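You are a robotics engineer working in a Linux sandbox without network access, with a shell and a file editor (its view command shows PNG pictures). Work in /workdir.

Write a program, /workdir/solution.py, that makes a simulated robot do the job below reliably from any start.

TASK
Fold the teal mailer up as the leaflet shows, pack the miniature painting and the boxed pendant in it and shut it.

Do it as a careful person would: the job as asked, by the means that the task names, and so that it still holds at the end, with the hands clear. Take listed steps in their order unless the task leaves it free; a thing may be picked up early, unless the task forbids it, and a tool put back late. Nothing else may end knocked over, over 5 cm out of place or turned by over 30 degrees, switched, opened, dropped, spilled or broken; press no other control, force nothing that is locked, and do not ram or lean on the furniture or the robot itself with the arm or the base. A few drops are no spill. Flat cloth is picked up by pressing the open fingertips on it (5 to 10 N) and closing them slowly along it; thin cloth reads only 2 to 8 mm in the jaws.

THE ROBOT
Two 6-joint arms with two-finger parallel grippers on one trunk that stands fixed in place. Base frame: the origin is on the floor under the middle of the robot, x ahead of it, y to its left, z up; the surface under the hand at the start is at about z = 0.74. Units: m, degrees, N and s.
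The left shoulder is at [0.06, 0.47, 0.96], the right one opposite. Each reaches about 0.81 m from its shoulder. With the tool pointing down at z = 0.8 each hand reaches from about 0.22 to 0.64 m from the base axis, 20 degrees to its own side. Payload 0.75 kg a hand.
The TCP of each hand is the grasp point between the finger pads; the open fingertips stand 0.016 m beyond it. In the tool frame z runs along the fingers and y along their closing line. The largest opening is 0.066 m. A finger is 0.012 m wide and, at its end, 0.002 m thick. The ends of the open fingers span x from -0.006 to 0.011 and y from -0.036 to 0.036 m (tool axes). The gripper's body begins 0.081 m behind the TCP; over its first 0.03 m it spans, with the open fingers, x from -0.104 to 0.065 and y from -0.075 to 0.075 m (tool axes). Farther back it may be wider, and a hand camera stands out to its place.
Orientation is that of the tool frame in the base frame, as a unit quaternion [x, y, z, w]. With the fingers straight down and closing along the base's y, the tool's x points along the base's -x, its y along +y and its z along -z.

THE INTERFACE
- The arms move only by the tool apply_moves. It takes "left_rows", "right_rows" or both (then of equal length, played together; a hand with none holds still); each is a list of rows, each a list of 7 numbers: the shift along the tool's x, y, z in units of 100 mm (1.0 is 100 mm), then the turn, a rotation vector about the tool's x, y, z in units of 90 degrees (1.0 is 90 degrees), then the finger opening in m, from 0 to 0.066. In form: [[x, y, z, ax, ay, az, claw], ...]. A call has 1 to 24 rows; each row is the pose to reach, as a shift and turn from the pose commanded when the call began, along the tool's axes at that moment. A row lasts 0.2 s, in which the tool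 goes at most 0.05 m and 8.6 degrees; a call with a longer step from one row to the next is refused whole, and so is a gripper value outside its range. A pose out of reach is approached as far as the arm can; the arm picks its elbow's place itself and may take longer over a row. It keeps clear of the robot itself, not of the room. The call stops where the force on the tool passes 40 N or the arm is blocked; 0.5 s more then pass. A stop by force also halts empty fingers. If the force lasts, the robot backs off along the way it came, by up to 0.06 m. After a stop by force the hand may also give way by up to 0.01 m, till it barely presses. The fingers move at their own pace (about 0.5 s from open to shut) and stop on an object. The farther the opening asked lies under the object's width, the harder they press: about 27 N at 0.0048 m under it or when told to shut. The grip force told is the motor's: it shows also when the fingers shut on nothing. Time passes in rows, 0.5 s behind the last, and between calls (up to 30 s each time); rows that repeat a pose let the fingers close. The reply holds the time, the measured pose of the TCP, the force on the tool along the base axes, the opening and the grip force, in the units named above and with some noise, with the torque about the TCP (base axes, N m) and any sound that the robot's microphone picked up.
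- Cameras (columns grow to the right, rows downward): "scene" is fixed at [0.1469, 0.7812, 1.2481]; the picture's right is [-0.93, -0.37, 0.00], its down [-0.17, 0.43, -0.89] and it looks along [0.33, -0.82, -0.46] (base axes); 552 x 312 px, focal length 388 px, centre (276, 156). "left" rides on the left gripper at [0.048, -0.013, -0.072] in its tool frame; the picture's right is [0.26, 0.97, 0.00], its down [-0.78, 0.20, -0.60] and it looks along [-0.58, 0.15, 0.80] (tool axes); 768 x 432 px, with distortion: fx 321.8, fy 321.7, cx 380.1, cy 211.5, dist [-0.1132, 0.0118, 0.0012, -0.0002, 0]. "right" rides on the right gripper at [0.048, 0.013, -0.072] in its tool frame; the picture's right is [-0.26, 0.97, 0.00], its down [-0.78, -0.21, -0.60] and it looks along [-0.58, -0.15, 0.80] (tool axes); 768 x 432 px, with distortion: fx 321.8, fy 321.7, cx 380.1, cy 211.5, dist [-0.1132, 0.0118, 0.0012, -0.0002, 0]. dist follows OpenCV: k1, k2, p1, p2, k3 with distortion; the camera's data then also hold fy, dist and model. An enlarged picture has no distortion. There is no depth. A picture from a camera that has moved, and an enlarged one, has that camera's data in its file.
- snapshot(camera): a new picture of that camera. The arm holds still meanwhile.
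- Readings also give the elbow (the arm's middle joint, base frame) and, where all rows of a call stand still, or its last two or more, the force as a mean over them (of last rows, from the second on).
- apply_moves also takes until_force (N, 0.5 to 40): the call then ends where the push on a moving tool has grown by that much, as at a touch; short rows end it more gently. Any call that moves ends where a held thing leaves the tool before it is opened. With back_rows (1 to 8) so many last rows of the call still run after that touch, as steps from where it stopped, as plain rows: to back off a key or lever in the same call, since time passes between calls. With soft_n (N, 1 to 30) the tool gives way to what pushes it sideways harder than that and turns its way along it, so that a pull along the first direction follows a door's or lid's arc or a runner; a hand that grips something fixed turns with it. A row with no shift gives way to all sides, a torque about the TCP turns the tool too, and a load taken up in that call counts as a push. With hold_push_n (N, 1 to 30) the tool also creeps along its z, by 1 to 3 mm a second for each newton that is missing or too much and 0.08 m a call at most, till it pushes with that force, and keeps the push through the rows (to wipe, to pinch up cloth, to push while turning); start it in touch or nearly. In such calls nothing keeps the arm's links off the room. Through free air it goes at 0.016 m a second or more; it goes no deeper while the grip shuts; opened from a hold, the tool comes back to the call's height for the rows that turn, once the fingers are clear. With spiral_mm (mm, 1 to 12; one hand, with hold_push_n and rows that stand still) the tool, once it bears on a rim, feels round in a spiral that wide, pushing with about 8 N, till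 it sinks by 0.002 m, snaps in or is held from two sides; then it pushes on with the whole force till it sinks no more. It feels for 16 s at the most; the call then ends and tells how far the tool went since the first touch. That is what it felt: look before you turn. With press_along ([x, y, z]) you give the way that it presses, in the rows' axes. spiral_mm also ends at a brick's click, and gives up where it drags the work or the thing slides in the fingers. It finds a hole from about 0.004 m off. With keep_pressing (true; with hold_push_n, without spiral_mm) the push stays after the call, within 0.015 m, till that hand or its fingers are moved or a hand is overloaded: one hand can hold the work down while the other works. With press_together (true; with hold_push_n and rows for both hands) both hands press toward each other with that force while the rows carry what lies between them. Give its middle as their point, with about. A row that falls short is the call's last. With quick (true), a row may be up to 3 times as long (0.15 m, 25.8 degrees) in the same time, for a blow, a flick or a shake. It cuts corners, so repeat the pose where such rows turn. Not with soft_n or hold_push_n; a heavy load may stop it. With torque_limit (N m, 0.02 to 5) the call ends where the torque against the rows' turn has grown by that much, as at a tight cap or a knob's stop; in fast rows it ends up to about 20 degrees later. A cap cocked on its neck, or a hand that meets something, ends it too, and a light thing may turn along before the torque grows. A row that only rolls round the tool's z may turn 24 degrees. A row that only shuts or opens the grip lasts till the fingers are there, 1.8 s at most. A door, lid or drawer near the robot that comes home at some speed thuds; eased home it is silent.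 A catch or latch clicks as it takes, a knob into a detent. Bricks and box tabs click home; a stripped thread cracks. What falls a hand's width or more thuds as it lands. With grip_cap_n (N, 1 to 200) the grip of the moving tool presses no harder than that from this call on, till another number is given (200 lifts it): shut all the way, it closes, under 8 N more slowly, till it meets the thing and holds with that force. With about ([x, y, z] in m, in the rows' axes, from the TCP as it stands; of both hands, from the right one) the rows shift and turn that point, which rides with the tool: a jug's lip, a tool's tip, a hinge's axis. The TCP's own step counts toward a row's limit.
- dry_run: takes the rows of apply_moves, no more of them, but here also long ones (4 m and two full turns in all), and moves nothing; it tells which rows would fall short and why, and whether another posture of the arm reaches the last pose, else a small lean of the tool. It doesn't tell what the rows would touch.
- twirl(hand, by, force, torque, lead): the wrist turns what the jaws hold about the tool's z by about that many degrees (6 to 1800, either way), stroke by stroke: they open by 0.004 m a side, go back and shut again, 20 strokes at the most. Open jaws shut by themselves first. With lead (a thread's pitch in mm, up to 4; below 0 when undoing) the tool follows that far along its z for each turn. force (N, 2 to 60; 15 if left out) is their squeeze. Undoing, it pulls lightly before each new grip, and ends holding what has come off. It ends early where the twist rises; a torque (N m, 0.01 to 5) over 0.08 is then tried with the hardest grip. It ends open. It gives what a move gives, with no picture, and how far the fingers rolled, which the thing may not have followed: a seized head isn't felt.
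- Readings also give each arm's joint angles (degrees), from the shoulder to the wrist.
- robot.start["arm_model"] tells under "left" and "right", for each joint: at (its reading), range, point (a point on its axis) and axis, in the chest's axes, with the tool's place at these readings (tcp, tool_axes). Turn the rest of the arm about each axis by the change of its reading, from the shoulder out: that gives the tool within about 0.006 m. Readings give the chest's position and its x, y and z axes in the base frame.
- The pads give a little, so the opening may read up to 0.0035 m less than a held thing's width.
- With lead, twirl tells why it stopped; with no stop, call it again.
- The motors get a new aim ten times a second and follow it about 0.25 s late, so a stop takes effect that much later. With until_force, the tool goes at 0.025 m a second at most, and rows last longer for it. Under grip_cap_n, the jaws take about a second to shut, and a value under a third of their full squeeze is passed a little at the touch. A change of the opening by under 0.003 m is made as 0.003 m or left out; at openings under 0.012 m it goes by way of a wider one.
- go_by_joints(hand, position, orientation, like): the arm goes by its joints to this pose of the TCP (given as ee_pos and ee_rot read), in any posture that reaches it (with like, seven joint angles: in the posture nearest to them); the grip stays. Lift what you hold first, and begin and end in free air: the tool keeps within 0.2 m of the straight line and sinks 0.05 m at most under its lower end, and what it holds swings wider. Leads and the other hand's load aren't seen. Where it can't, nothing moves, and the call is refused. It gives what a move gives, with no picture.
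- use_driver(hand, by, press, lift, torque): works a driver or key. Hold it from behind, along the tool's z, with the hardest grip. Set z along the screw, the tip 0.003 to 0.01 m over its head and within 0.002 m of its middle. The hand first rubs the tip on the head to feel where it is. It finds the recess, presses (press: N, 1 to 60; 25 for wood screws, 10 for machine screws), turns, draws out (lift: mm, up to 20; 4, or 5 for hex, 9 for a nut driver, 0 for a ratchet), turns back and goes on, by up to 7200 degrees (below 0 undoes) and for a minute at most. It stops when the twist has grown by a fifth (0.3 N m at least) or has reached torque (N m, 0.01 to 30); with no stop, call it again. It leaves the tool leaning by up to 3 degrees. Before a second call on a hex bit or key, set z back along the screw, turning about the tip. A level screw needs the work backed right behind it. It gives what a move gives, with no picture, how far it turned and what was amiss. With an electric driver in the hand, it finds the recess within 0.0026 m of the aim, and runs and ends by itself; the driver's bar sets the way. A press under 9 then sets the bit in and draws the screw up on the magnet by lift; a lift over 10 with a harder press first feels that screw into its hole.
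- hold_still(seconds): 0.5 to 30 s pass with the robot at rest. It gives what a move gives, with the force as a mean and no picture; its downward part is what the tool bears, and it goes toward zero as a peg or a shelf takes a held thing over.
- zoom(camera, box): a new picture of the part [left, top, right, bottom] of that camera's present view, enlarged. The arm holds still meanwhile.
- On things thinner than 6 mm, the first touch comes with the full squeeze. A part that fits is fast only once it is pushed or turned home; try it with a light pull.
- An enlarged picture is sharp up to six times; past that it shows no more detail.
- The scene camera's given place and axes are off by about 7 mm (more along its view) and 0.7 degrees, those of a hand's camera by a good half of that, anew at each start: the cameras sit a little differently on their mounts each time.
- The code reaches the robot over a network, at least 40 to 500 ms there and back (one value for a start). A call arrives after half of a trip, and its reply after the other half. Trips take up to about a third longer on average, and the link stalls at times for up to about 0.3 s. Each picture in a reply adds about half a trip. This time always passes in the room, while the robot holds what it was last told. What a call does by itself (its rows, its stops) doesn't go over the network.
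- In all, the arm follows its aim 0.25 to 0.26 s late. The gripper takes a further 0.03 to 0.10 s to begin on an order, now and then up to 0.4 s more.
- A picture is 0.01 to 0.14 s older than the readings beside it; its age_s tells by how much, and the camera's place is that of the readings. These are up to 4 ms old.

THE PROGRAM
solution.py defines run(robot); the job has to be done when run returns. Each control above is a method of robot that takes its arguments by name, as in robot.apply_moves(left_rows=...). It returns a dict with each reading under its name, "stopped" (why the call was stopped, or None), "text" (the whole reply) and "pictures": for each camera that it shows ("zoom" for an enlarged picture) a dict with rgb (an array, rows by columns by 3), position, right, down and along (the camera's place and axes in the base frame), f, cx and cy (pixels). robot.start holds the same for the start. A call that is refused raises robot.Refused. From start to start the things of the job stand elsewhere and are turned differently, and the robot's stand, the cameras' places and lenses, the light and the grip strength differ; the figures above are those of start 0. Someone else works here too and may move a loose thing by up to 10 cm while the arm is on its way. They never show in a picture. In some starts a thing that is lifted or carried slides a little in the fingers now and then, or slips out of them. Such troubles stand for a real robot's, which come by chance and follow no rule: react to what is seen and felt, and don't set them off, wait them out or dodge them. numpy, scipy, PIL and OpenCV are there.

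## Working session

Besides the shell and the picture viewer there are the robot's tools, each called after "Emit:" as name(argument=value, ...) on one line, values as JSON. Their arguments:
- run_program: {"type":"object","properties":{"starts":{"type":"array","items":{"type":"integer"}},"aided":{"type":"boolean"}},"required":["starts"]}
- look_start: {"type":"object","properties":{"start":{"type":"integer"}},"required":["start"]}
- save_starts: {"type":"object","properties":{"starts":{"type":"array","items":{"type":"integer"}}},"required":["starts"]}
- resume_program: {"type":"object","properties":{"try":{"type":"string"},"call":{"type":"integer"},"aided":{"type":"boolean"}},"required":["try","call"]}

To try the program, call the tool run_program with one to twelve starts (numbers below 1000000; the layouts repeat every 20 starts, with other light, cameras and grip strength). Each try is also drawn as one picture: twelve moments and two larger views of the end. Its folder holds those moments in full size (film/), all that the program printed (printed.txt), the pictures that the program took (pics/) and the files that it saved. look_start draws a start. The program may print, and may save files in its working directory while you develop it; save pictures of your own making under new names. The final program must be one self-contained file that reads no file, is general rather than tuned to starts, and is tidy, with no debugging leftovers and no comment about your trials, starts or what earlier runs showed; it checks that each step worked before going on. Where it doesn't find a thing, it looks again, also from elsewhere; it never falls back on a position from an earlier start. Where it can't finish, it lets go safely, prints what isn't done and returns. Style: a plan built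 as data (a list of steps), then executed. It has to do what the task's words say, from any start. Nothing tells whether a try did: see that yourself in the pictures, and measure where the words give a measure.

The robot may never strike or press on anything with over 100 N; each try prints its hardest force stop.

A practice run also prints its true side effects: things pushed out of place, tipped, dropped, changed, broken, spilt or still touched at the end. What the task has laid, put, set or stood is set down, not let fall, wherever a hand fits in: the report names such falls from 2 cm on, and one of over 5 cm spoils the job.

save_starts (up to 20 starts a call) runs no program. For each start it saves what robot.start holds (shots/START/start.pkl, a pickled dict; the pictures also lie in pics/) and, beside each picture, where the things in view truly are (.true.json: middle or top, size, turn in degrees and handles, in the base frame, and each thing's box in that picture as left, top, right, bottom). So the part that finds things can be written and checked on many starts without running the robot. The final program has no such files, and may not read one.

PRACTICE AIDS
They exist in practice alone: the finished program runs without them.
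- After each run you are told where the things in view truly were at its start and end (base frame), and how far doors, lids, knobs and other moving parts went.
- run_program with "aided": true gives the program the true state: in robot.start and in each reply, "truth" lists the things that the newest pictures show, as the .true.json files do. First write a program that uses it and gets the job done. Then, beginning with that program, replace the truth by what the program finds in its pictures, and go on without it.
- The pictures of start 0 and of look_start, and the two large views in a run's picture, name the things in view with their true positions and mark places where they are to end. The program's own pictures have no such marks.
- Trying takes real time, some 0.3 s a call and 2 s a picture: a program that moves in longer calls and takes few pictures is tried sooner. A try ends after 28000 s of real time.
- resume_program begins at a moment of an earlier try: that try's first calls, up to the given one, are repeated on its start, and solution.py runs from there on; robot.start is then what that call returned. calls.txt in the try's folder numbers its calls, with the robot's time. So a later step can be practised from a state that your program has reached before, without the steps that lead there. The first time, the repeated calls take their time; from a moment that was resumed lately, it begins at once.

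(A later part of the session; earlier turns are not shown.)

```bash
cd /workdir; cat runs/072_start80/printed.txt | cut -c1-600; grep -v "  mv" runs/072_start80/log.txt | awk '/STEP 25/{f=1} f' | cut -c1-220 | head -90
```

```text
step 27, 1756 s, real 1828 s; find the things: the pictures of the mailer do not agree | find the things x2 True | lay the mailer straight x3 True | draw the mailer to the middle: the mailer cannot be made out | draw the mailer to the middle: the mailer cannot be made out | draw the mailer to the middle: the mailer cannot be made out | draw the mailer to the middle x3 False | pack the miniature painting: the miniature painting has been moved
 639  1381 STEP 25 fold the left lid wing True x1 [356 4 -90] bw=89 fw=90 lbe=89 lfe=89 liw=89 llw=96 low=90 lwt=90 rbe=89 rfe=89 riw=89 rlw=95 row=90 rwt=91
 645  1394 LOOK True ['169/292', '231/243', '249/257'] [357.4   3.5 -90.2]  off [ 1.4 -0.5 -0.2] llw 98/96
 646  1394 ITEM miniature painting True ['75/125'] [462.  255.5  89. ] (array([459., 261., 748.]), -91.0, 0)
 646  1394 ACT pack the miniature painting
 650  1404 ITEM miniature painting True ['111/116', '81/126'] [461.2 260.6  89.5] (array([459., 261., 748.]), -91.0, 0)
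 653  1407 ITEM miniature painting True ['80/87', '73/126'] [524.2 245.5  89. ] (array([522., 246., 748.]), -91.0, 0)
 653  1407 TROUBLE pack the miniature painting: the miniature painting has been moved
 661  1422 LOOK True ['104/299', '269/282', '252/264'] [356.9   3.7 -90.2]  off [ 0.9 -0.3 -0.2] llw 101/96
 662  1422 ITEM miniature painting True ['87/124'] [525.6 239.8  89.2] (array([522., 246., 748.]), -91.0, 0)
 662  1422 ACT pack the miniature painting
 666  1431 ITEM miniature painting True ['86/89', '107/125'] [524.  244.6  89. ] (array([522., 246., 748.]), -91.0, 0)
 669  1433 ITEM miniature painting True ['110/112', '93/125'] [524.8 244.8  89.1] (array([522., 246., 748.]), -91.0, 0)
 682  1456 LOOK True ['110/296', '274/281', '268/278'] [357.2   3.7 -90.3]  off [ 1.2 -0.3 -0.3] llw 101/96
 683  1456 ITEM miniature painting True ['85/123'] [451.9 254.8  89.4] (array([449., 261., 748.]), -90.0, 0)
 683  1456 ACT pack the miniature painting
 687  1468 ITEM miniature painting True ['109/117', '87/126'] [451.2 259.8  89.8] (array([449., 261., 748.]), -90.0, 0)
 690  1470 ITEM miniature painting True ['110/114', '71/126'] [451.1 259.9  89.6] (array([449., 261., 748.]), -90.0, 0)
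 697  1480 LOOK True ['134/296', '249/259'] [356.7   4.9 -90.2]  off [ 0.7  0.9 -0.2] llw 100/96
 705  1496 ITEM miniature painting True ['112/120'] [362.4  40.2 -92.1] (array([361.,  41., 751.]), -92.0, 0)
 710  1504 LOOK True ['103/284', '273/281', '246/259'] [357.8   4.5 -91.5]  off [ 1.8 -0.5  0.5] llw 102/96
 710  1504 STEP 26 pack the miniature painting True x3 [356 5 -92] bw=89 fw=90 lbe=89 lfe=89 liw=89 llw=96 low=90 lwt=90 rbe=89 rfe=89 riw=89 rlw=95 row=90 rwt=91
 711  1504 ITEM boxed pendant False ['2/104'] [ 351.4 -319.5   72.9] (array([ 349., -319.,  749.]), -107.0, 0)
 715  1513 ITEM boxed pendant True ['0/0', '102/104'] [ 351.7 -319.5   73. ] (array([ 349., -319.,  749.]), -107.0, 0)
 717  1522 ACT pack the boxed pendant
 720  1526 ITEM boxed pendant False ['101/104', '0/104'] [ 351.7 -319.5   73. ] (array([ 349., -319.,  749.]), -107.0, 0)
 720  1526 TROUBLE pack the boxed pendant: the boxed pendant is not under the hand
 727  1537 LOOK True ['103/290', '268/276', '240/253'] [357.8   4.5 -91.5]  off [ 1.8 -0.5  0.5] llw 102/96
 728  1537 ITEM boxed pendant False ['0/104'] [ 351.7 -319.5   73. ] (array([ 349., -319.,  749.]), -107.0, 0)
 732  1547 ITEM boxed pendant True ['0/0', '101/104'] [ 351.6 -319.5   73.1] (array([ 349., -319.,  749.]), -107.0, 0)
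 734  1555 ACT pack the boxed pendant
 737  1560 ITEM boxed pendant False ['101/104', '1/104'] [ 351.6 -319.5   73.1] (array([ 349., -319.,  749.]), -107.0, 0)
 737  1560 TROUBLE pack the boxed pendant: the boxed pendant is not under the hand
 744  1571 LOOK True ['117/291', '269/281', '238/252'] [357.7   4.5 -91.5]  off [ 1.7 -0.5  0.6] llw 103/96
 745  1571 ITEM boxed pendant False ['0/104'] [ 351.6 -319.5   73.1] (array([ 349., -319.,  749.]), -107.0, 0)
 749  1580 ITEM boxed pendant True ['0/0', '102/103'] [ 351.6 -319.5   73. ] (array([ 349., -319.,  749.]), -107.0, 0)
 751  1589 ACT pack the boxed pendant
 754  1593 ITEM boxed pendant False ['101/104', '0/104'] [ 351.6 -319.5   73. ] (array([ 349., -319.,  749.]), -107.0, 0)
 754  1593 TROUBLE pack the boxed pendant: the boxed pendant is not under the hand
 761  1604 LOOK True ['100/289', '272/282', '247/257'] [357.9   4.3 -91.5]  off [ 1.9 -0.7  0.5] llw 102/96
 762  1604 ITEM boxed pendant False ['0/104'] [ 351.6 -319.5   73. ] (array([ 349., -319.,  749.]), -107.0, 0)
 766  1614 ITEM boxed pendant True ['0/0', '101/105'] [ 351.4 -319.7   73.1] (array([ 349., -319.,  749.]), -107.0, 0)
 768  1622 ACT pack the boxed pendant
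 771  1627 ITEM boxed pendant False ['102/104', '0/104'] [ 351.4 -319.7   73.1] (array([ 349., -319.,  749.]), -107.0, 0)
 771  1627 TROUBLE pack the boxed pendant: the boxed pendant is not under the hand
 778  1638 LOOK True ['109/286', '269/276', '245/254'] [358.    4.5 -91.4]  off [ 2.  -0.5  0.6] llw 102/96
 779  1638 ITEM boxed pendant False ['0/104'] [ 351.4 -319.7   73.1] (array([ 349., -319.,  749.]), -107.0, 0)
 783  1647 ITEM boxed pendant True ['0/0', '101/103'] [ 351.6 -319.8   72.9] (array([ 349., -319.,  749.]), -107.0, 0)
 785  1656 ACT pack the boxed pendant
 788  1661 ITEM boxed pendant False ['102/104', '3/104'] [ 351.6 -319.8   72.9] (array([ 349., -319.,  749.]), -107.0, 0)
 788  1661 TROUBLE pack the boxed pendant: the boxed pendant is not under the hand
 795  1671 LOOK True ['104/286', '270/276', '243/257'] [357.9   4.4 -91.5]  off [ 1.9 -0.6  0.5] llw 102/96
 796  1671 ITEM boxed pendant False ['0/104'] [ 351.6 -319.8   72.9] (array([ 349., -319.,  749.]), -107.0, 0)
 800  1680 ITEM boxed pendant True ['0/0', '102/105'] [ 351.7 -319.7   72.9] (array([ 349., -319.,  749.]), -107.0, 0)
 802  1689 ACT pack the boxed pendant
 805  1694 ITEM boxed pendant False ['100/103', '5/104'] [ 351.7 -319.7   72.9] (array([ 349., -319.,  749.]), -107.0, 0)
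 805  1694 TROUBLE pack the boxed pendant: the boxed pendant is not under the hand
 812  1704 LOOK True ['118/287', '271/279', '243/256'] [357.9   4.4 -91.5]  off [ 1.9 -0.6  0.5] llw 102/96
 813  1704 ITEM boxed pendant False ['0/104'] [ 351.7 -319.7   72.9] (array([ 349., -319.,  749.]), -107.0, 0)
 817  1713 ITEM boxed pendant True ['0/0', '103/104'] [ 351.3 -319.6   73. ] (array([ 349., -319.,  749.]), -107.0, 0)
 819  1722 ACT pack the boxed pendant
 822  1727 ITEM boxed pendant False ['103/104', '0/104'] [ 351.3 -319.6   73. ] (array([ 349., -319.,  749.]), -107.0, 0)
 822  1727 TROUBLE pack the boxed pendant: the boxed pendant is not under the hand
 829  1737 LOOK True ['96/283', '272/281', '236/250'] [357.8   4.3 -91.5]  off [ 1.8 -0.7  0.5] llw 103/96
 830  1737 ITEM boxed pendant False ['0/104'] [ 351.3 -319.6   73. ] (array([ 349., -319.,  749.]), -107.0, 0)
 834  1747 ITEM boxed pendant True ['0/0', '103/104'] [ 351.6 -319.7   72.9] (array([ 349., -319.,  749.]), -107.0, 0)
 836  1756 STEP 27 pack the boxed pendant False x7 [356 5 -92] bw=89 fw=90 lbe=89 lfe=89 liw=89 llw=96 low=90 lwt=90 rbe=89 rfe=89 riw=89 rlw=95 row=90 rwt=91
```

View /workdir/runs/072_start80/film.png

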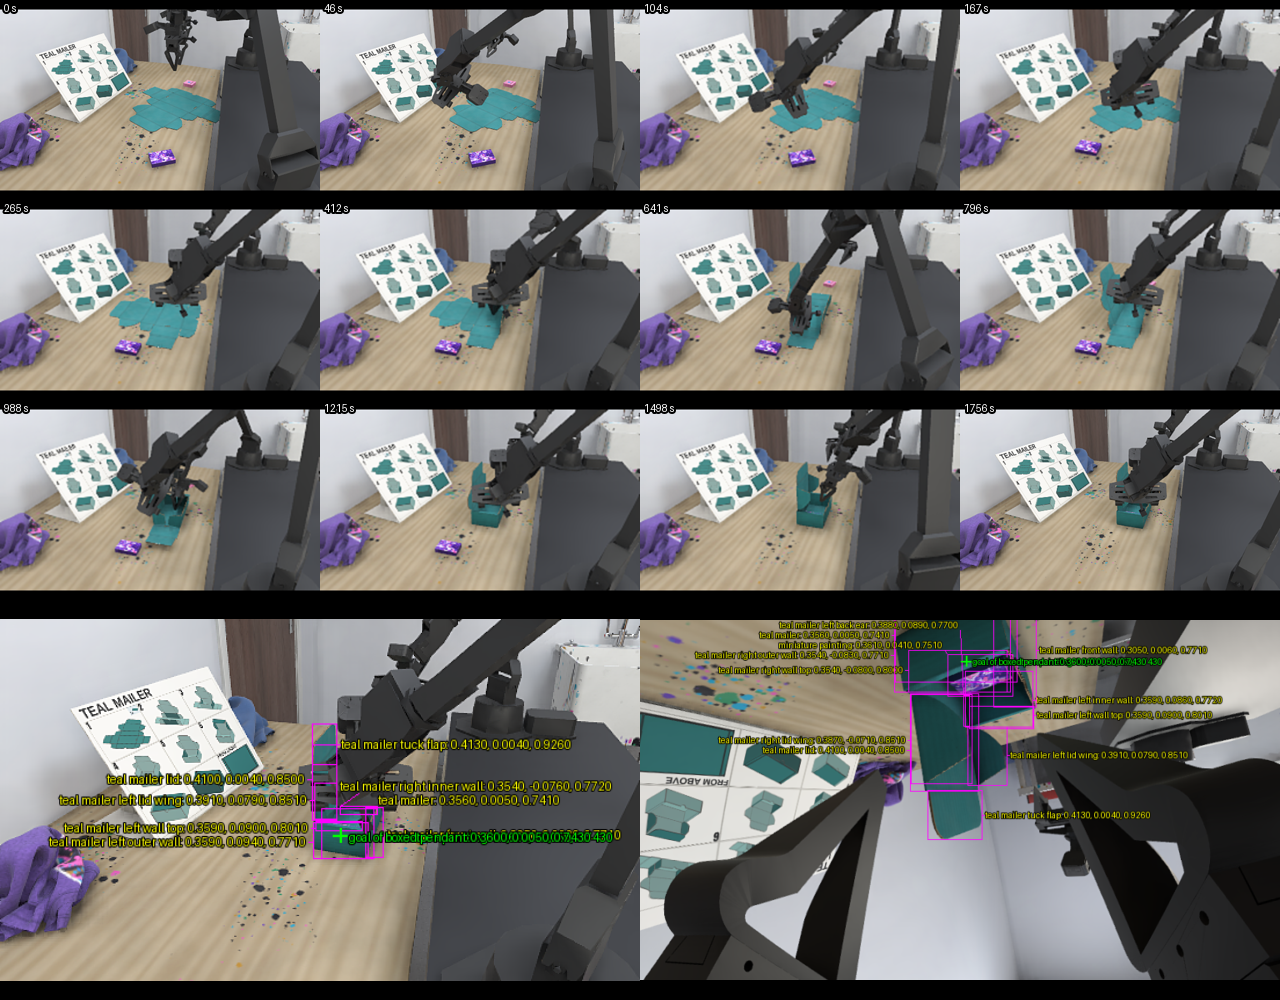

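```bash
cd /workdir; sed -n 243,299p dev/bench.py; sed -n 135,232p dev/job.py; sed -n 673,700p dev/job.py
```

```text
    def is_inside(self, item):
        return (abs(self.hands[1].box.local(item.centre)[:2]) < [85, 52]).all()

    def read_item(self, item, views, reach, spots=()):
        """Find the item where it was, or within this reach of there or of these spots, on the table or in the mailer."""
        best = before = 0.6, item.state.copy(), item.floor
        for spot in (None, before[1][:2], *spots):
            if spot is not None:
                item.state[:2] = spot
                item.search(views, reach, 0.012, item.symmetry / 2, 30)
                item.search(views, 0.012, 0.003, 24, 6)
            item.floor = TABLE + self.mailer.thickness * self.is_inside(item)
            for radii in ((32, 16, 8), (8, 4)):
                item.fit(views, [0.01, 0.01, 0.2], radii, (0.001, 0.2))
                good, tried = item.evidence(views, radius=4)
                for view in views:
                    view.settle(0)
            share = good / max(tried, 50) * min(1, item.cover(views) + 0.3)
            alone = all(np.linalg.norm(item.centre - other.centre) > 0.035
                        for other in self.items.values() if other is not item)
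            if alone and share > best[0]:
                best = share, item.state.copy(), item.floor
            item.state[:] = before[1]
        _, item.state[:], item.floor = best
        return best is not before

    def find(self, item):
        """Look for the item where it was, then all over the table from several places, then in the mailer."""
        before = item.state.copy()
        if self.read_item(item, [self.scene_view(item, 0.12)], 0.12):
            if np.linalg.norm(item.state[:2] - before[:2]) < 0.02:
                item.state[:] = before
            return
        self.release()
        views, free = [], list(self.hands.values())
        for place in ITEM_LOOKOUTS:
            self.fly(*[(hand, beside(hand, *place), leaning(180, 0, 0), OPEN) for hand in free])
            views += map(self.hand_view, free)
            found = self.read_item(item, views, 0.096, ALL_OVER)
            if found:
                break
        self.withdraw(*free)
        if not found and self.mailer['back wall'] > 45:
            self.fly((free[0], free[0].box.at(125, -60, 120), free[0].box.lean(*REACHING_IN)))
            found = self.peek(free[0], item)
        if not found:
            raise Trouble(f'the {item.name} cannot be found')

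    def peek(self, hand, item):
        """Look into the mailer from above; tell whether the item is there."""
        self.fly((hand, hand.box.at(15, -24, 116), hand.box.lean(*REACHING_IN), OPEN))
        if not self.is_inside(item):
            item.state[:2] = self.mailer.state[:2]
        found = self.read_item(item, [self.hand_view(hand)], 0.06)
        self.fly((hand, hand.box.at(100, -50, 140)))
        self.withdraw(hand)
        return found
    def is_handy(self, item):
        x, y = item.state[:2]
        return 0.35 < x < 0.48 and 0.22 < abs(y) < 0.5 and abs(squared(leaning(0, 0, 0), item)) < 25

    def lies_ready(self, name):
        item = self.items[name]
        self.look()
        self.find(item)
        return self.is_handy(item) and self.clearance(item.centre[None], item)[0] > 0.006

    def parking_place(self, hand, item):
        spots = np.mgrid[0.36:0.46:0.01, 0.26:0.48:0.01, TABLE:1].reshape(3, -1).T * [1, -hand.side, 1]
        others = [other.centre for other in self.items.values() if other is not item]
        margins = [self.clearance(spots, item) - 0.012, self.room_at(spots) - item.radius, spots[:, 0] - self.edge - 0.055,
                   *(np.linalg.norm(spots - other, axis=1) - 0.11 for other in others)]
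        score = np.min(margins, 0).clip(None, 0.008) - 0.02 * np.linalg.norm(spots - [0.38, 0, TABLE], axis=1)
        return spots[score.argmax()]

    def move_aside(self, name):
        item = self.items[name]
        hand = self.hands[-1 if item.state[1] > 0 else 1]
        place = self.parking_place(hand, item)
        R = leaning(180, 0, np.interp(item.state[0], [0.24, 0.31, 0.48, 0.56], [25, 0, 0, -25]))
        self.pick(hand, item, R)
        self.go(hand, (hand.aim() + 0.012 * Z,), speed=0.006)
        self.fly((hand, place + 0.018 * Z, R))
        self.set_down(hand, place)
        self.go(hand, (place + 0.08 * Z,), speed=0.02)
        self.withdraw(hand)

    def pick(self, hand, item, R):
        """Grip the item with the tool leant as in R, and turned as little from R as will do."""
        def grip():
            return yawed(squared(R, item)) @ R

        hand.finger = 0
        clear_of_lid = hand.box.along(0, -0.035, 0) * (item.floor > TABLE)
        self.fly((hand, item.centre + 0.11 * Z + clear_of_lid, grip(), OPEN))
        for height, leeway in ((0.045, 0.035), (0.03, 0.008)):
            before = item.centre
            if not self.read_item(item, [self.hand_view(hand), self.scene_view(item, 0.1)], 0.12):
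                raise Trouble(f'the {item.name} is not under the hand')
            if np.linalg.norm(item.centre - before) > leeway:
                raise Trouble(f'the {item.name} has been moved')
            self.fly((hand, item.centre + height * Z, grip()))
        self.go(hand, (item.centre + 0.006 * Z,), speed=0.008)
        hand.squeeze = 0.02
        self.go(hand, (None, None, item.width), rest=3)
        if not -0.007 < hand.opening - item.width < 0.003:
            raise Trouble(f'the {item.name} is not in the fingers')
        hand.load, item.floor = item, TABLE

    def set_down(self, hand, place):
        self.go(hand, (place + 0.005 * Z,), speed=0.004, rest=1)
        item, hand.load, hand.squeeze = hand.load, None, 0.0
        item.state[:3] = *place[:2], np.arctan2(*hand.goal[1][1::-1, 1])
        self.go(hand, *[(None, None, item.width + more) for more in (-0.003, -0.003, 0.0005, 0.0005, 0.004)], rest=1)

    def lies_at(self, place, leeway=0.008):
        self.look()
        off = self.mailer.state[:3] - self.places[place]
        return max(np.hypot(*off[:2]), 0.145 * abs(off[2])) < leeway

    def drag(self, place):
        """Slide the mailer along under a fingertip of each hand."""
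        self.release()
        route, walls_up = self.route(place), self.mailer['front wall'] > 3
        if max(self.mailer['left outer wall'], self.mailer['right outer wall']) > 15:
            return self.tow(route)
        route = route[abs(route[:, 2] - route[0, 2]) < 0.62]
        spots = [(side * x, y) for x, y in DRAG_SPOTS[:1 if walls_up else None] for side in HAND_OF]
        tracks = posed(spots, route).transpose(1, 0, 2) + 0.003 * Z
        margin = {side: np.minimum(tracks[..., 0] - 0.27,
                                   0.57 - np.linalg.norm(tracks + [0, -0.09 * side, 0.2] - shoulder(side), axis=2)).min(1)
                  for side in HAND_OF}
        apart = (tracks[:, None, :, 1] - tracks[None, :, :, 1]).min(2)
        score = np.minimum(np.minimum.outer(margin[-1], margin[1]), apart - 0.14).clip(None, 0.01) + 0.01 * apart
        paths = {}
        for hand, k in zip(self.hands.values(), np.unravel_index(score.argmax(), score.shape)):
            way = unit(np.gradient(tracks[k], axis=0))
            paths[hand] = [(p, yawed(np.degrees(pose[2]) + 90 if walls_up else 0) @ leaning(180, -90 * hand.side, 25), 0.0,
                            5.3 * d - 12 * Z) for p, d, pose in zip(tracks[k], way, route)]
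            hand.finger = 0
        for height in (0.06, 0.012):
            self.fly(*[(hand, stops[0][0] + height * Z, *stops[0][1:3]) for hand, stops in paths.items()])
        if self.has_shifted():
            raise Trouble('the mailer has been moved')
        self.play({hand: hand.path([stops[0][:1], (None, None, None, -12 * Z)], 0.005, rest=1)
                   for hand, stops in paths.items()})
        self.play({hand: hand.path(stops[:1], 1) for hand, stops in paths.items()})
        self.play(paths)
        self.mailer.state[:3] = route[-1]
        for _ in range(2):
            self.play({hand: hand.path([(None, None, None, hand.push + np.clip(0.7 * hand.missing_push(), -4, 4) * [1, 1, 0])])
                       for hand in paths})
        self.play({hand: hand.path([(None, None, None, -12 * Z), (None,), (hand.aim() + 0.07 * Z,)]) for hand in paths})
        self.withdraw(*paths)

    def is_packed(self, name):
        """Whether the item lies in the mailer and leaves room for what is still to come."""
        item = self.items[name]
        self.release()
        self.look()
        if item.floor == TABLE:
            self.find(item)
        return item.floor > TABLE and (abs(self.hands[1].box.local(item.centre)[0] - self.slots[item]) < 12
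                                       or all(other.floor > TABLE for other in self.items.values()))

    def pack(self, name):
        """Set the item down in its place in the mailer; one that lies awkwardly is laid handy first."""
        item, box = self.items[name], self.hands[1].box
        hand, x, outside = self.hands[1 if box.local(item.centre)[0] > 0 else -1], self.slots[item], item.floor == TABLE
        if outside and not (self.is_handy(item) and wrist_allows(hand, item, box.lean(*REACHING_IN))):
            return self.move_aside(name)
        self.pick(hand, item, box.lean(*REACHING_IN))
        self.go(hand, (hand.aim() + 0.07 * Z,), speed=0.015)
        if outside:
            self.fly((hand, box.at(130 * hand.side, -60, 95), box.lean(*REACHING_IN)))
            self.look()
        self.fly((hand, box.at(x, -30, 93), box.tool(0, -8 * np.sign(x), -REACHING_IN[1], 1)))    # leaning off the side wall
        self.fly((hand, box.at(x, -6, 79)))
        self.go(hand, (box.at(x, -4, 50),), (box.at(x, 2, 23),), speed=0.012)
        self.set_down(hand, box.at(x, 2, 6.5))
        self.go(hand, (box.at(x, -1, 35),), (box.at(x, -25, 95),), speed=0.02)
        self.peek(hand, item)
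```

```bash
cd /workdir; sed -n 28,116p dev/see.py; sed -n 186,316p dev/see.py
```

```text
def teal(r, g, b):
    return (g - r > 0.1 * (g + r) + 10) & (b < 1.3 * g) & (g < 1.4 * b), g - r


def purple(r, g, b):
    """The painting's colour, and the pale patches amid it."""
    level = (b - g + np.minimum(r - g, 0)) / (b + g + 20)
    amid = cv2.blur(np.float32((level > 0.09) & (b > 1.05 * r)), (61, 61)) > 0.03
    mask = (level > 0.06) & (b > 0.97 * r) | amid & (level > 0.005) & (b > 110)
    return cv2.morphologyEx(np.uint8(mask), cv2.MORPH_OPEN, disc(3)) > 0, 300 * np.minimum(level, 0.12)


def pink(r, g, b):
    return (b - g > 0.02 * (b + g) + 3) & (r > 1.12 * g) & (r >= b), b - g


def disc(size):
    return cv2.getStructuringElement(cv2.MORPH_ELLIPSE, (size, size))


def unit(v):
    return v / np.maximum(np.linalg.norm(v, axis=-1, keepdims=True), 1e-12)


def sample(image, uv, outside=0):
    flat = np.clip(uv.reshape(-1, 2), -9, 9999).astype(np.float32)
    out = [cv2.remap(image, part[None], None, cv2.INTER_LINEAR, borderValue=outside)[0]
           for part in np.split(flat, range(30000, len(flat), 30000)) if len(part)]
    return np.concatenate(out or [np.zeros(0)]).reshape(uv.shape[:-1])


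class View:
    """A picture and where it was taken from."""

    def __init__(self, picture, trim, hand=None):
        self.picture, self.trim, self.side = picture, trim, hand.side if hand else 0
        self.q = hand.q if hand else None
        self.f = picture['f']
        self.slip = np.zeros(6)     # this picture's own shift and turn, beyond the trim
        self.rgb = cv2.GaussianBlur(np.asarray(picture['rgb'], np.float32), (0, 0), 0.7).transpose(2, 0, 1)
        r, g, b = self.rgb
        grey = ((abs(r - g) < 0.06 * (r + g) + 7) & (abs(g - b) < 0.08 * (g + b) + 7) & (r - b < 0.07 * (r + b) + 4)
                & (g < 125))
        self.machine = cv2.dilate(cv2.morphologyEx(grey.astype(np.uint8), cv2.MORPH_OPEN, disc(9)), disc(5)) > 0
        self.maps = {}
        self.settle()

    def settle(self, slip=None):
        """Work out the camera's place and axes, and how they change with its trim and slip."""
        if slip is not None:
            self.slip[:] = slip
        place = np.array(self.picture['position'], float)
        axes = Rot.from_matrix(np.array([self.picture[k] for k in ('right', 'down', 'along')]).T).as_matrix()
        R, self.motion = np.eye(3), np.zeros((6, 18))
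        if self.side:
            (p0, R0), (p, R, points, joints) = forward(self.side, self.q), chain(self.side, self.q, self.trim)
            place, axes = p + R @ R0.T @ (place - p0), R @ R0.T @ axes
            self.motion[:, :6] = np.c_[np.cross(joints, place - points), joints].T
            self.motion[:, 6:12] = np.eye(6)
            self.motion[:3, 9:12] = np.cross(np.eye(3), place - points[0]).T
        self.motion[:3, 12:15] = self.motion[3:, 15:] = R
        self.place = place + R @ self.trim[12:15] + self.slip[:3]
        self.axes = rotation(self.slip[3:]) @ rotation(R @ self.trim[15:]) @ axes

    def pixels(self, points):
        x, y, z = np.moveaxis((points - self.place) @ self.axes, -1, 0)
        x, y = x / np.maximum(z, 1e-3), y / np.maximum(z, 1e-3)
        k1, k2, p1, p2, k3 = self.picture.get('dist', np.zeros(5))
        r2 = np.minimum(x * x + y * y, 4)
        k = 1 + r2 * (k1 + r2 * (k2 + r2 * k3))
        x, y = x * k + 2 * p1 * x * y + p2 * (r2 + 2 * x * x), y * k + p1 * (r2 + 2 * y * y) + 2 * p2 * x * y
        return np.stack([self.f * x + self.picture['cx'] - 0.5,
                         self.picture.get('fy', self.f) * y + self.picture['cy'] - 0.5], -1)

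    def shows(self, colour):
        """Per pixel: 1 in this colour, -1 not, 0 where something may hide it; and the colour's slopes."""
        if colour not in self.maps:
            mask, level = colour(*self.rgb)
            hidden = self.machine
            if colour is not teal:
                mask = cv2.morphologyEx(mask.astype(np.uint8), cv2.MORPH_CLOSE, disc(9)) > 0
                if not self.side:
                    hidden = hidden | (cv2.dilate(np.uint8(teal(*self.rgb)[0]), disc(5)) > 0)
            self.maps[colour] = (np.where(mask, 1, np.where(hidden, 0, -1)).astype(np.float32),
                                 *(cv2.Sobel(level, cv2.CV_32F, *d) / 8 for d in ((1, 0), (0, 1))))
        return self.maps[colour]


        return np.einsum('nij,nj->ni', R[part], rows[:, 1:4]) + t[part]

    def cast(self, origin, rays, frames):
        """How far each ray goes till it meets the thing, and whether it meets its colour there."""
        far, coloured = np.full(len(rays), 9.0), np.zeros(len(rays), bool)
        for planes, R, t in zip(self.planes, *frames[:2]):
            normals = planes[:, :3] @ R.T
            toward = normals @ rays.T
            reach = (planes[:, 3] - 5e-5 - normals @ (origin - t))[:, None] / (toward + 1e-12)
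            entries = np.where(toward < 0, reach, -np.inf)
            entry = entries.max(0)
            hit = (entry > 0) & (entry < far) & (entry < np.where(toward < 0, np.inf, reach).min(0))
            far[hit], coloured[hit] = entry[hit], planes[entries[:, hit].argmax(0), 4] > 0
        return far, coloured

    def match(self, view, radius, only=None, overlaps=True):
        """For the edges that this view should show: their parts, how many pixels off each is found (nan: not
        found), how that changes with the state and with the camera, and how uncertain it is."""
        frames, (shown, slope_u, slope_v) = self.frames(), view.shows(self.colour)
        rims = self.rims if only is None else self.rims[only[self.rims[:, 0].astype(int)]]
        points = self.placed(rims, frames)
        keep = sample(abs(shown), view.pixels(points)) > (0.5 if radius < 8 else -1)
        rims, points = rims[keep], points[keep]
        part, rays = rims[:, 0].astype(int), unit(points - view.place)
        far = np.linalg.norm(points - view.place, axis=1)
        out = unit(np.cross(rays, np.einsum('nij,nj->ni', frames[0][part], rims[:, 4:])))
        probes = rays + out * np.array([0, -2.5, -0.8, 0.8, 2.5])[:, None, None] / view.f
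        met, coloured = (a.reshape(5, -1) for a in self.cast(view.place, probes.reshape(-1, 3), frames))
        border = (coloured[1] == coloured[2]) & (coloured[2] != coloured[3]) & (coloured[3] == coloured[4])
        overlap = coloured[1] & coloured[4] & (abs(met[2] - met[3]) > 0.012) & (overlaps and radius < 8)
        keep = (met[0] > far - 0.001) & (border | overlap) & (far > 0.03)
        out = out * np.where(coloured[1], 1, -1)[:, None]
        part, points, far, overlap, out = (a[keep] for a in (part, points, far, overlap, out))

        uv = view.pixels(points)
        way = view.pixels(points + out * far[:, None] / view.f) - uv
        steps = np.arange(-radius - 3, radius + 4)
        line = uv[:, None] + way[:, None] * steps[:, None]
        seen, gu, gv = (sample(image, line) for image in (shown, slope_u, slope_v))
        fall = -(gu * way[:, :1] + gv * way[:, 1:])
        fall[overlap] = abs(fall[overlap])
        before, peak, after = fall[:, 2:-4], fall[:, 3:-3], fall[:, 4:-2]
        sides = np.where(overlap[:, None], np.minimum(seen[:, :-6], seen[:, 6:]) > 0,
                         (seen[:, 1:-5] > 0) & (seen[:, 5:-1] < -0.3))
        found = ((peak >= before) & (peak > after) & (peak > 3) & sides
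                 & (peak > 0.75 * np.hypot(gu, gv)[:, 3:-3] * np.linalg.norm(way, axis=1)[:, None]))
        offsets = steps[3:-3] + 0.5 * (before - after) / np.minimum(before - 2 * peak + after, -1e-6)
        nearest = np.where(found, abs(offsets), np.inf).argmin(1)
        offset = np.where(found.any(1), offsets[np.arange(len(uv)), nearest], np.nan)
        visible = abs(seen[:, radius:radius + 7])
        keep = found.any(1) | (visible.min(1) > 0.01) & (visible.mean(1) > 0.7)

        pull = out * view.f / far[:, None]
        moves = self.moves[part] - 1.0 * (self.moves[self.lying] & ~self.moves[0])
        by_turns = np.einsum('ni,nki->nk', pull, np.cross(frames[3], points[:, None] - frames[2])) * moves
        by_camera = -np.c_[pull, np.cross(points - view.place, pull)]
        noise = np.hypot(0.5 + 0.6 * overlap, 0.0005 * view.f / far)
        return [a[keep] for a in (part, offset, np.c_[pull[:, :2], by_turns], by_camera, noise)]

    def evidence(self, views, only=None, radius=3, overlaps=False):
        """How many border points are found where they should be, and how many are looked for."""
        matches = [self.match(view, radius, only, overlaps) for view in views]
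        return sum((abs(m[1]) < radius - 2 + 1.5 * m[4]).sum() for m in matches), sum(len(m[1]) for m in matches)

    def search(self, views, reach, step, swing, stride):
        """Move to the place within reach (m) and swing (degrees) that covers most of the colour."""
        points = self.placed(self.face) - self.centre
        shifts = np.mgrid[-reach:reach + 1e-6:step, -reach:reach + 1e-6:step, 0:1].reshape(3, -1).T
        turns = np.arange(-swing, swing + 1e-6, stride)
        scores = np.array([sum(sample(view.shows(self.colour)[0],
                                      view.pixels(self.centre + shifts[:, None] + points @ yawed(a).T)).mean(1)
                               for view in views) for a in turns])
        scores -= 0.004 * ((shifts ** 2).sum(1) / reach ** 2 + (turns[:, None] / max(swing, 1)) ** 2)
        a, k = np.unravel_index(scores.argmax(), scores.shape)
        self.state[:3] += [*shifts[k, :2], np.radians(turns[a])]

    def cover(self, views):
        """The share of its faces, as far as they may be seen, that shows its colour."""
        seen = np.array([sample(view.shows(self.colour)[0], view.pixels(self.placed(self.face))) for view in views])
        return (seen > 0.5).sum() / max(1, (abs(seen) > 0.5).sum())

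    def carried(self, hinges):
        return self.moves[:, [self.names.index(name) for name in hinges]].any(1)

    def scan(self, views, hinges, options, only):
        """Give these hinges those of the angles that the pictures bear out best; in doubt, what they have."""
        scores, expected = [], [self[name] for name in hinges]
        for angles in options:
            self.bend(hinges, angles)
            good, tried = self.evidence(views, only, 4, overlaps=True)
            scores.append(good - 0.4 * tried - 0.12 * np.abs(np.subtract(angles, expected)).mean())
        self.bend(hinges, options[np.argmax(scores)])

    def fit(self, views, spread, radii, slip=(0.0006, 0.15), trims=(), only=None):
        """Fit the state (known to within spread) and these camera trims to the borders."""
        n = len(self.state)
        blocks = [self.state, *(trim for trim, _ in trims), *(view.slip for view in views)]
        means = np.r_[self.state, np.zeros(18 * len(trims) + 6 * len(views))]
        slips = np.tile(np.repeat([slip[0], np.radians(slip[1])], 3), len(views))
        prior = np.r_[spread, *(s for _, s in trims), slips] ** -2.0
        for radius in radii:
            rows = []
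            for i, view in enumerate(views):
                _, offset, by_state, by_camera, noise = self.match(view, radius, only)
                J = np.zeros((len(offset), len(means)))
                J[:, :n] = by_state
                for k, (trim, _) in enumerate(trims):
                    if trim is view.trim:
                        J[:, n + 18 * k:][:, :18] = by_camera @ view.motion
                J[:, len(means) - 6 * len(views) + 6 * i:][:, :6] = by_camera
                rows.append(np.c_[offset, noise, J][np.isfinite(offset)])
            rows = np.concatenate(rows)
            offset, noise, J, change = rows[:, 0], rows[:, 1], rows[:, 2:], np.zeros(len(means))
            for tolerance in (radius, radius / 2, radius / 4, radius / 6, radius / 6):
                weight = 1 / (1 + ((offset - J @ change) / np.maximum(tolerance, noise)) ** 2) ** 2 / (2 * noise) ** 2
                information = J.T @ (J * weight[:, None]) + np.diag(prior)
                change = np.linalg.solve(information, J.T @ (weight * offset) + prior * (means - np.concatenate(blocks)))
            for block, part in zip(blocks, np.split(change, np.cumsum([len(b) for b in blocks]))):
                block += part
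            for view in views:
                view.settle()


class Item(Thing):
    """A small flat box, to be gripped across its width."""

    def __init__(self, name, colour, width, length, height):
        outline = rectangle(-width / 2, width / 2, -length / 2, length / 2)
        super().__init__(name, colour, height, {'body': (None, None, None, outline)})
        self.width, self.radius = width / 1000, np.hypot(width, length) / 2000
        self.symmetry = 90 if width == length else 180
```

```bash
cd /workdir; grep -v "  mv" runs/072_start80/log.txt | awk '/STEP 11/{exit} 1' | cut -c1-200 | awk 'NR<12 || /STEP|TROUBLE/ || f{print} /STEP 10/{f=1}'
```

```text
   0     0 ACT find the things
  22    42 CAL False ['200/205', '233/248', '178/179', '188/212', '153/164', '187/201', '195/202', '207/221', '265/293', '304/316', '8/314'] [array([-0.1, -0. , -0.2,  0.3, -0.2,  0.9]), array([-0.1, 
  22    42 TROUBLE find the things: the pictures of the mailer do not agree
  22    42 ACT find the things
  45    95 CAL True ['196/202', '235/249', '177/180', '182/203', '147/158', '187/202', '211/222', '213/224', '232/250', '301/315', '225/316'] [array([-0.2, -0.1, -0.1,  0.3, -0.3,  0.9]), array([-0.2,
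  47   109 ITEM miniature painting True ['111/128', '22/23', '123/127', '124/127', '0/0'] [339.6 281.5 -58.7] (array([338., 280., 748.]), -59.0, 0)
  47   109 ITEM boxed pendant True ['87/104', '120/129', '17/33', '9/9', '102/106'] [ 350.3 -320.2   72.6] (array([ 349., -319.,  749.]), -107.0, 0)
  47   109 PLACES -1 0.196 {'flat': array([364.,  10., -90.]), 'home': array([364.,   0., -90.]), 'near': array([356.,   0., -90.])}
  47   109 STEP 1 find the things True x2 [357 -114 -26] 
  50   109 LOOK True ['181/316', '205/209', '222/224'] [ 358.3 -114.1  -26.5]  off [ 1.3 -0.1 -0.4]
  51   109 ITEM miniature painting True ['53/127'] [340.7 274.2 -58.5] (array([338., 280., 748.]), -59.0, 0)
  72   149 STEP 2 move the miniature painting out of the way True x1 [357 -114 -26] 
  79   169 STEP 3 move the boxed pendant out of the way True x0 [357 -114 -26] 
 124   264 STEP 4 lay the mailer straight True x3 [367 13 -90] 
 150   324 STEP 5 crease the front wall True x1 [368 12 -90] fw=11
 177   386 STEP 6 fold the front wall up True x1 [368 12 -90] fw=85 lfe=-6 rfe=-6
 177   386 STEP 7 firm up the front wall True x0 [368 12 -90] fw=85 lfe=-6 rfe=-6
 215   466 STEP 8 crease the back wall True x1 [367 14 -89] bw=7 fw=85 lfe=-6 rfe=-6
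 238   519 STEP 9 lift the back wall True x1 [368 14 -89] bw=28 fw=85 lfe=-6 rfe=-6
 275   608 STEP 10 fold the back wall up True x1 [367 14 -89] bw=82 fw=85 lfe=-6 rfe=-6
 275   608 ACT draw the mailer to the middle
 281   629 LOOK False ['146/337'] [369.3  12.7 -88.9]  off [ 2.3 -0.3  0.1]
 282   629 LOOK False ['126/330'] [369.3  12.7 -88.9]  off [ 2.3 -0.3  0.1]
 283   629 LOOK False ['133/330'] [369.3  12.7 -88.9]  off [ 2.3 -0.3  0.1]
 283   629 TROUBLE draw the mailer to the middle: the mailer cannot be made out
 292   650 LOOK True ['183/336', '294/300', '294/297'] [368.4  12.5 -89.2]  off [ 1.4 -0.5 -0.2]
 292   650 ACT draw the mailer to the middle
 295   659 LOOK False ['155/338'] [368.4  12.5 -89.2]  off [ 1.4 -0.5 -0.2]
 296   659 LOOK False ['125/332'] [368.4  12.5 -89.2]  off [ 1.4 -0.5 -0.2]
 297   659 LOOK False ['125/326'] [368.4  12.5 -89.2]  off [ 1.4 -0.5 -0.2]
 297   659 TROUBLE draw the mailer to the middle: the mailer cannot be made out
 306   679 LOOK True ['188/336', '294/299', '304/308'] [368.6  12.7 -89.2]  off [ 1.6 -0.3 -0.2]
 306   679 ACT draw the mailer to the middle
 309   688 LOOK False ['139/331'] [368.6  12.7 -89.2]  off [ 1.6 -0.3 -0.2]
 310   688 LOOK False ['124/323'] [368.6  12.7 -89.2]  off [ 1.6 -0.3 -0.2]
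 311   688 LOOK False ['126/323'] [368.6  12.7 -89.2]  off [ 1.6 -0.3 -0.2]
 311   688 TROUBLE draw the mailer to the middle: the mailer cannot be made out
 320   708 LOOK True ['175/330', '294/301', '295/299'] [368.4  12.5 -89.2]  off [ 1.4 -0.5 -0.2]
```

```bash
cd /workdir; sed -n 123,192p dev/bench.py; sed -n 65,97p dev/job.py; cat dev/off.py; grep -h "CAL" runs/07[02]*/log.txt | sed 's/\[array.*//' | awk '{print $4, $NF}' | tr '\n' ';'
```

```text
    def find_blank(self, views):
        """Try the blank turned every way, and keep the pose that the first picture bears out best."""
        blank, found = self.mailer, []
        for yaw in range(-270, 90, 45):
            blank.state[:] = 0
            blank.state[:3] = 0.4, 0, np.radians(yaw)
            blank.search(views, 0.24, 0.03, 15, 15)
            blank.search(views[:1], 0.048, 0.008, 18, 3)
            blank.fit(views[:1], self.spread(), (10, 5, 3))
            good, tried = blank.evidence(views[:1])
            found.append((good / max(tried, 100), *blank.state))
            views[0].settle(0)
        share, *blank.state[:] = max(found)
        blank.state[2] = (blank.state[2] + 1.5 * np.pi) % (2 * np.pi) - 1.5 * np.pi
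        return share > 0.65

    def calibrate(self, views):
        """Learn the arms' and cameras' errors from pictures of the flat blank; tell whether they all agree."""
        blank, known = self.mailer, self.mailer.state.copy()
        trims = [(hand.trim, ARM_SPREAD) for hand in self.hands.values()] + [(self.scene_trim, SCENE_SPREAD)]

        def agrees(view):
            good, tried = blank.evidence([view])
            return good > 0.7 * tried > 30

        for view in views:
            blank.search([view], 0.056, 0.008, 12, 3)
            angle, seen_at = known[2] - blank.state[2], blank.centre
            blank.state[:] = known
            view.slip[:] = *(blank.centre + rot_z(angle) @ (view.place - seen_at) - view.place), 0, 0, angle
            view.settle()
            blank.fit([view], np.full(len(known), 1e-4), (30, 20, 12, 6, 3), (0.03, 4))
        clear = [view for view in views if agrees(view)]
        if len(clear) < 7:
            return False
        blank.fit(clear, self.spread(), (4, 4), (0.005, 1), trims)
        blank.fit(clear, self.spread(), (4, 3), (0.0005, 0.15), trims)
        for view in views:
            view.settle(None if view in clear else 0)
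        blank.fit(views, self.spread(), (8, 4, 3), (0.0005, 0.15), trims)
        self.overview.settle(0)
        sound = [view.side for view in views if agrees(view) and np.linalg.norm(view.slip[:3]) < 0.003]
        return 0 in sound and min(sound.count(side) for side in HAND_OF) >= 4

    def map_table(self, views):
        """Find the table's near edge, and for each place on it how far the bare top goes on."""
        grid = np.dstack([*(np.mgrid[:175, :310] * CELL + CORNER[:, None, None]), np.full((175, 310), TABLE)])
        covered = np.zeros(grid.shape[:2], np.uint8)
        for thing in (self.mailer, *self.items.values()):
            for part in range(len(thing.names)):
                cells = (thing.placed(thing.rims[thing.rims[:, 0] == part])[:, 1::-1] - CORNER[::-1]) / CELL
                cv2.fillConvexPoly(covered, cv2.convexHull(np.int32(cells.round())), 1)
        covered = covered > 0
        near = ~covered & (np.linalg.norm(grid - self.mailer.centre - [0.05, 0, 0], axis=2) < 0.25)
        bare, seen = 0, 1e-6
        for view in views:
            uv = view.pixels(grid)
            r, g, b = (sample(channel, uv) for channel in view.rgb)
            shown = sample(1 - np.float32(view.machine), uv) > 0.99
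            if (shown & near).sum() > 300:
                warmth = (r - b) / (r + g + b + 1)
                weight = shown / ((grid - view.place) ** 2).sum(2)
                bare, seen = bare + weight * (warmth > 0.55 * np.median(warmth[shown & near])), seen + weight
        blocked = cv2.morphologyEx(np.uint8((bare < 0.45 * seen) & ~covered), cv2.MORPH_OPEN, disc(15))
        _, labels, stats, _ = cv2.connectedComponentsWithStats(blocked)
        blocked = (labels > 0) & (stats[labels, cv2.CC_STAT_AREA] > 300)
        self.edge = CORNER[0] + CELL * np.median(blocked[:, 80:230].argmin(0))
        blocked[grid[..., 0] < self.edge + 0.05] = False
        self.room = cv2.distanceTransform(np.uint8(~blocked), cv2.DIST_L2, 5) * CELL

    def survey(self):
        """Find the blank, calibrate the arms on it, then find the contents and map the table."""
        hands = list(self.hands.values())
        for trim in (self.scene_trim, *(hand.trim for hand in hands)):
            trim[:] = 0
        for hand in hands:
            hand.restart(hand.command)
        self.overview = View(self.take(self.robot.snapshot(camera='scene'))['pictures']['scene'], self.scene_trim)
        first = [self.overview, *map(self.hand_view, hands)]
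        if not self.find_blank(first):
            self.withdraw(*hands, lookout=next(self.vantages), target=np.array([0.38, 0, TABLE]))
            raise Trouble('the flat mailer cannot be found')
        shift = np.clip(0.6 * (self.mailer.centre - [0.35, 0, TABLE]), [0, -0.05, 0], [0.04, 0.05, 0])
        views = []
        for tip, camera, toward, by in SURVEY_POSES:
            self.fly(*[(hand, beside(hand, *tip) + shift, leaning(hand.side * camera + 180, hand.side * toward, by), OPEN)
                       for hand in hands])
            views += map(self.hand_view, hands)
        views.append(self.scene_view(self.mailer, 0.04))
        if not self.calibrate(views):
            raise Trouble('the pictures of the mailer do not agree')
        for hand in hands:
            hand.restart(hand.command)
        for view in first:
            view.settle(0)
        self.withdraw(*hands)
        for item in self.items.values():
            if not self.read_item(item, first + views[:2], 0.096, ALL_OVER):
                self.find(item)
        self.map_table(first + views)
        self.choose_places()
        self.surveyed = True

# offline replay of logged looks:  exec(open('/workdir/dev/off.py').read()); R=Run('048_start6')
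exec(open('/workdir/dev/vt.py').read()); exec(open('/workdir/dev/bench.py').read())
import json,os
def short(n): return ''.join(w[0] for w in n.split())
class Run:
    def __init__(s,name):
        s.d=d=f'/workdir/runs/{name}'; s.name=name; s.log=pickle.load(open(d+'/views.pkl','rb'))
        S=pickle.load(open(max(glob.glob(d+'/state*.pkl'),key=os.path.getmtime),'rb'))
        calls=[int(l.split()[0]) for l in open(d+'/calls.txt') if l.split()[3] in('snapshot','zoom')]
        pics=sorted((p for p in glob.glob(d+'/pics/*.png') if not os.path.basename(p).startswith('000')),key=lambda p:int(os.path.basename(p).split('_')[0]))
        s.pic=dict(zip(calls,pics)); s.trim={a:h['trim'] for a,h in S['hands'].items()}; s.trim[0]=S['plain']['scene_trim']; s.S=S
        J=s.J=Bench.__new__(Bench); J.mailer=Thing('mailer',teal,3,mailer_parts(),cut=True)
        J.items={i.name:i for i in(Item('miniature painting',purple,51,76,17),Item('boxed pendant',pink,52,52,18))}
        J.hands={a:Hand(a) for a in HAND_OF}
        for h in J.hands.values(): h.box=Frame(J.mailer,h.side)
    def view(s,v):
        p=s.pic[v['n']]; P=json.load(open(p[:-3]+'json')); P['rgb']=cv2.imread(p)[...,::-1].copy(); return View(P,s.trim[v['side']],H(v['side'],v['q']))
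    def entry(s,n): return [e for e in s.log if e['n']==n][-1]
    def setup(s,e):
        J=s.J; V=[s.view(v) for v in e['views']]
        if e['kind']=='mailer': J.mailer.state[:]=e['before']; J.doubts=dict(e['doubts']); J.loose=set(e['loose'])
        else:
            J.mailer.state[:]=[x for x in s.log if x['kind']=='mailer' and x['n']<=e['n']][-1]['after']; J.items[e['thing']].state[:]=e['before']
        return V
    def truth(s,e):
        M=s.J.mailer
        for n in M.names[1:]:
            if n in e['truth']: M.bend([n],e['truth'][n]['now'])
True '281/287'];True '345/353'];True '272/281'];True '300/316'];True '329/344'];True '251/254'];True '317/334'];True '232/237'];True '233/238'];True '235/242'];True '334/345'];True '290/295'];True '331/341'];False '8/314'];True '225/316'];True '309/316'];True '286/292'];True '308/314'];True '295/312'];
```

```bash
cd /workdir; ls runs/072_start80/pics | head -60 | grep png | tr '\n' ' '; grep CAL runs/072_start80/log.txt
```

```text
000_left.png 000_right.png 000_scene.png 001_scene.png 002_left.png 003_right.png 005_left.png 006_right.png 009_left.png 010_right.png 013_left.png 014_right.png 018_left.png 019_right.png 026_left.png 027_right.png 028_zoom.png 029_scene.png 030_left.png 031_right.png 035_left.png 036_right.png 039_left.png 040_right.png 043_left.png 044_right.png 048_left.png 049_right.png 056_left.png 057_right.png   22    42 CAL False ['200/205', '233/248', '178/179', '188/212', '153/164', '187/201', '195/202', '207/221', '265/293', '304/316', '8/314'] [array([-0.1, -0. , -0.2,  0.3, -0.2,  0.9]), array([-0.1,  0. , -0.7,  1.1, -0.2,  0.6])]
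  45    95 CAL True ['196/202', '235/249', '177/180', '182/203', '147/158', '187/202', '211/222', '213/224', '232/250', '301/315', '225/316'] [array([-0.2, -0.1, -0.1,  0.3, -0.3,  0.9]), array([-0.2, -0.1, -0.5,  1.1, -0.2,  0.6])]
```

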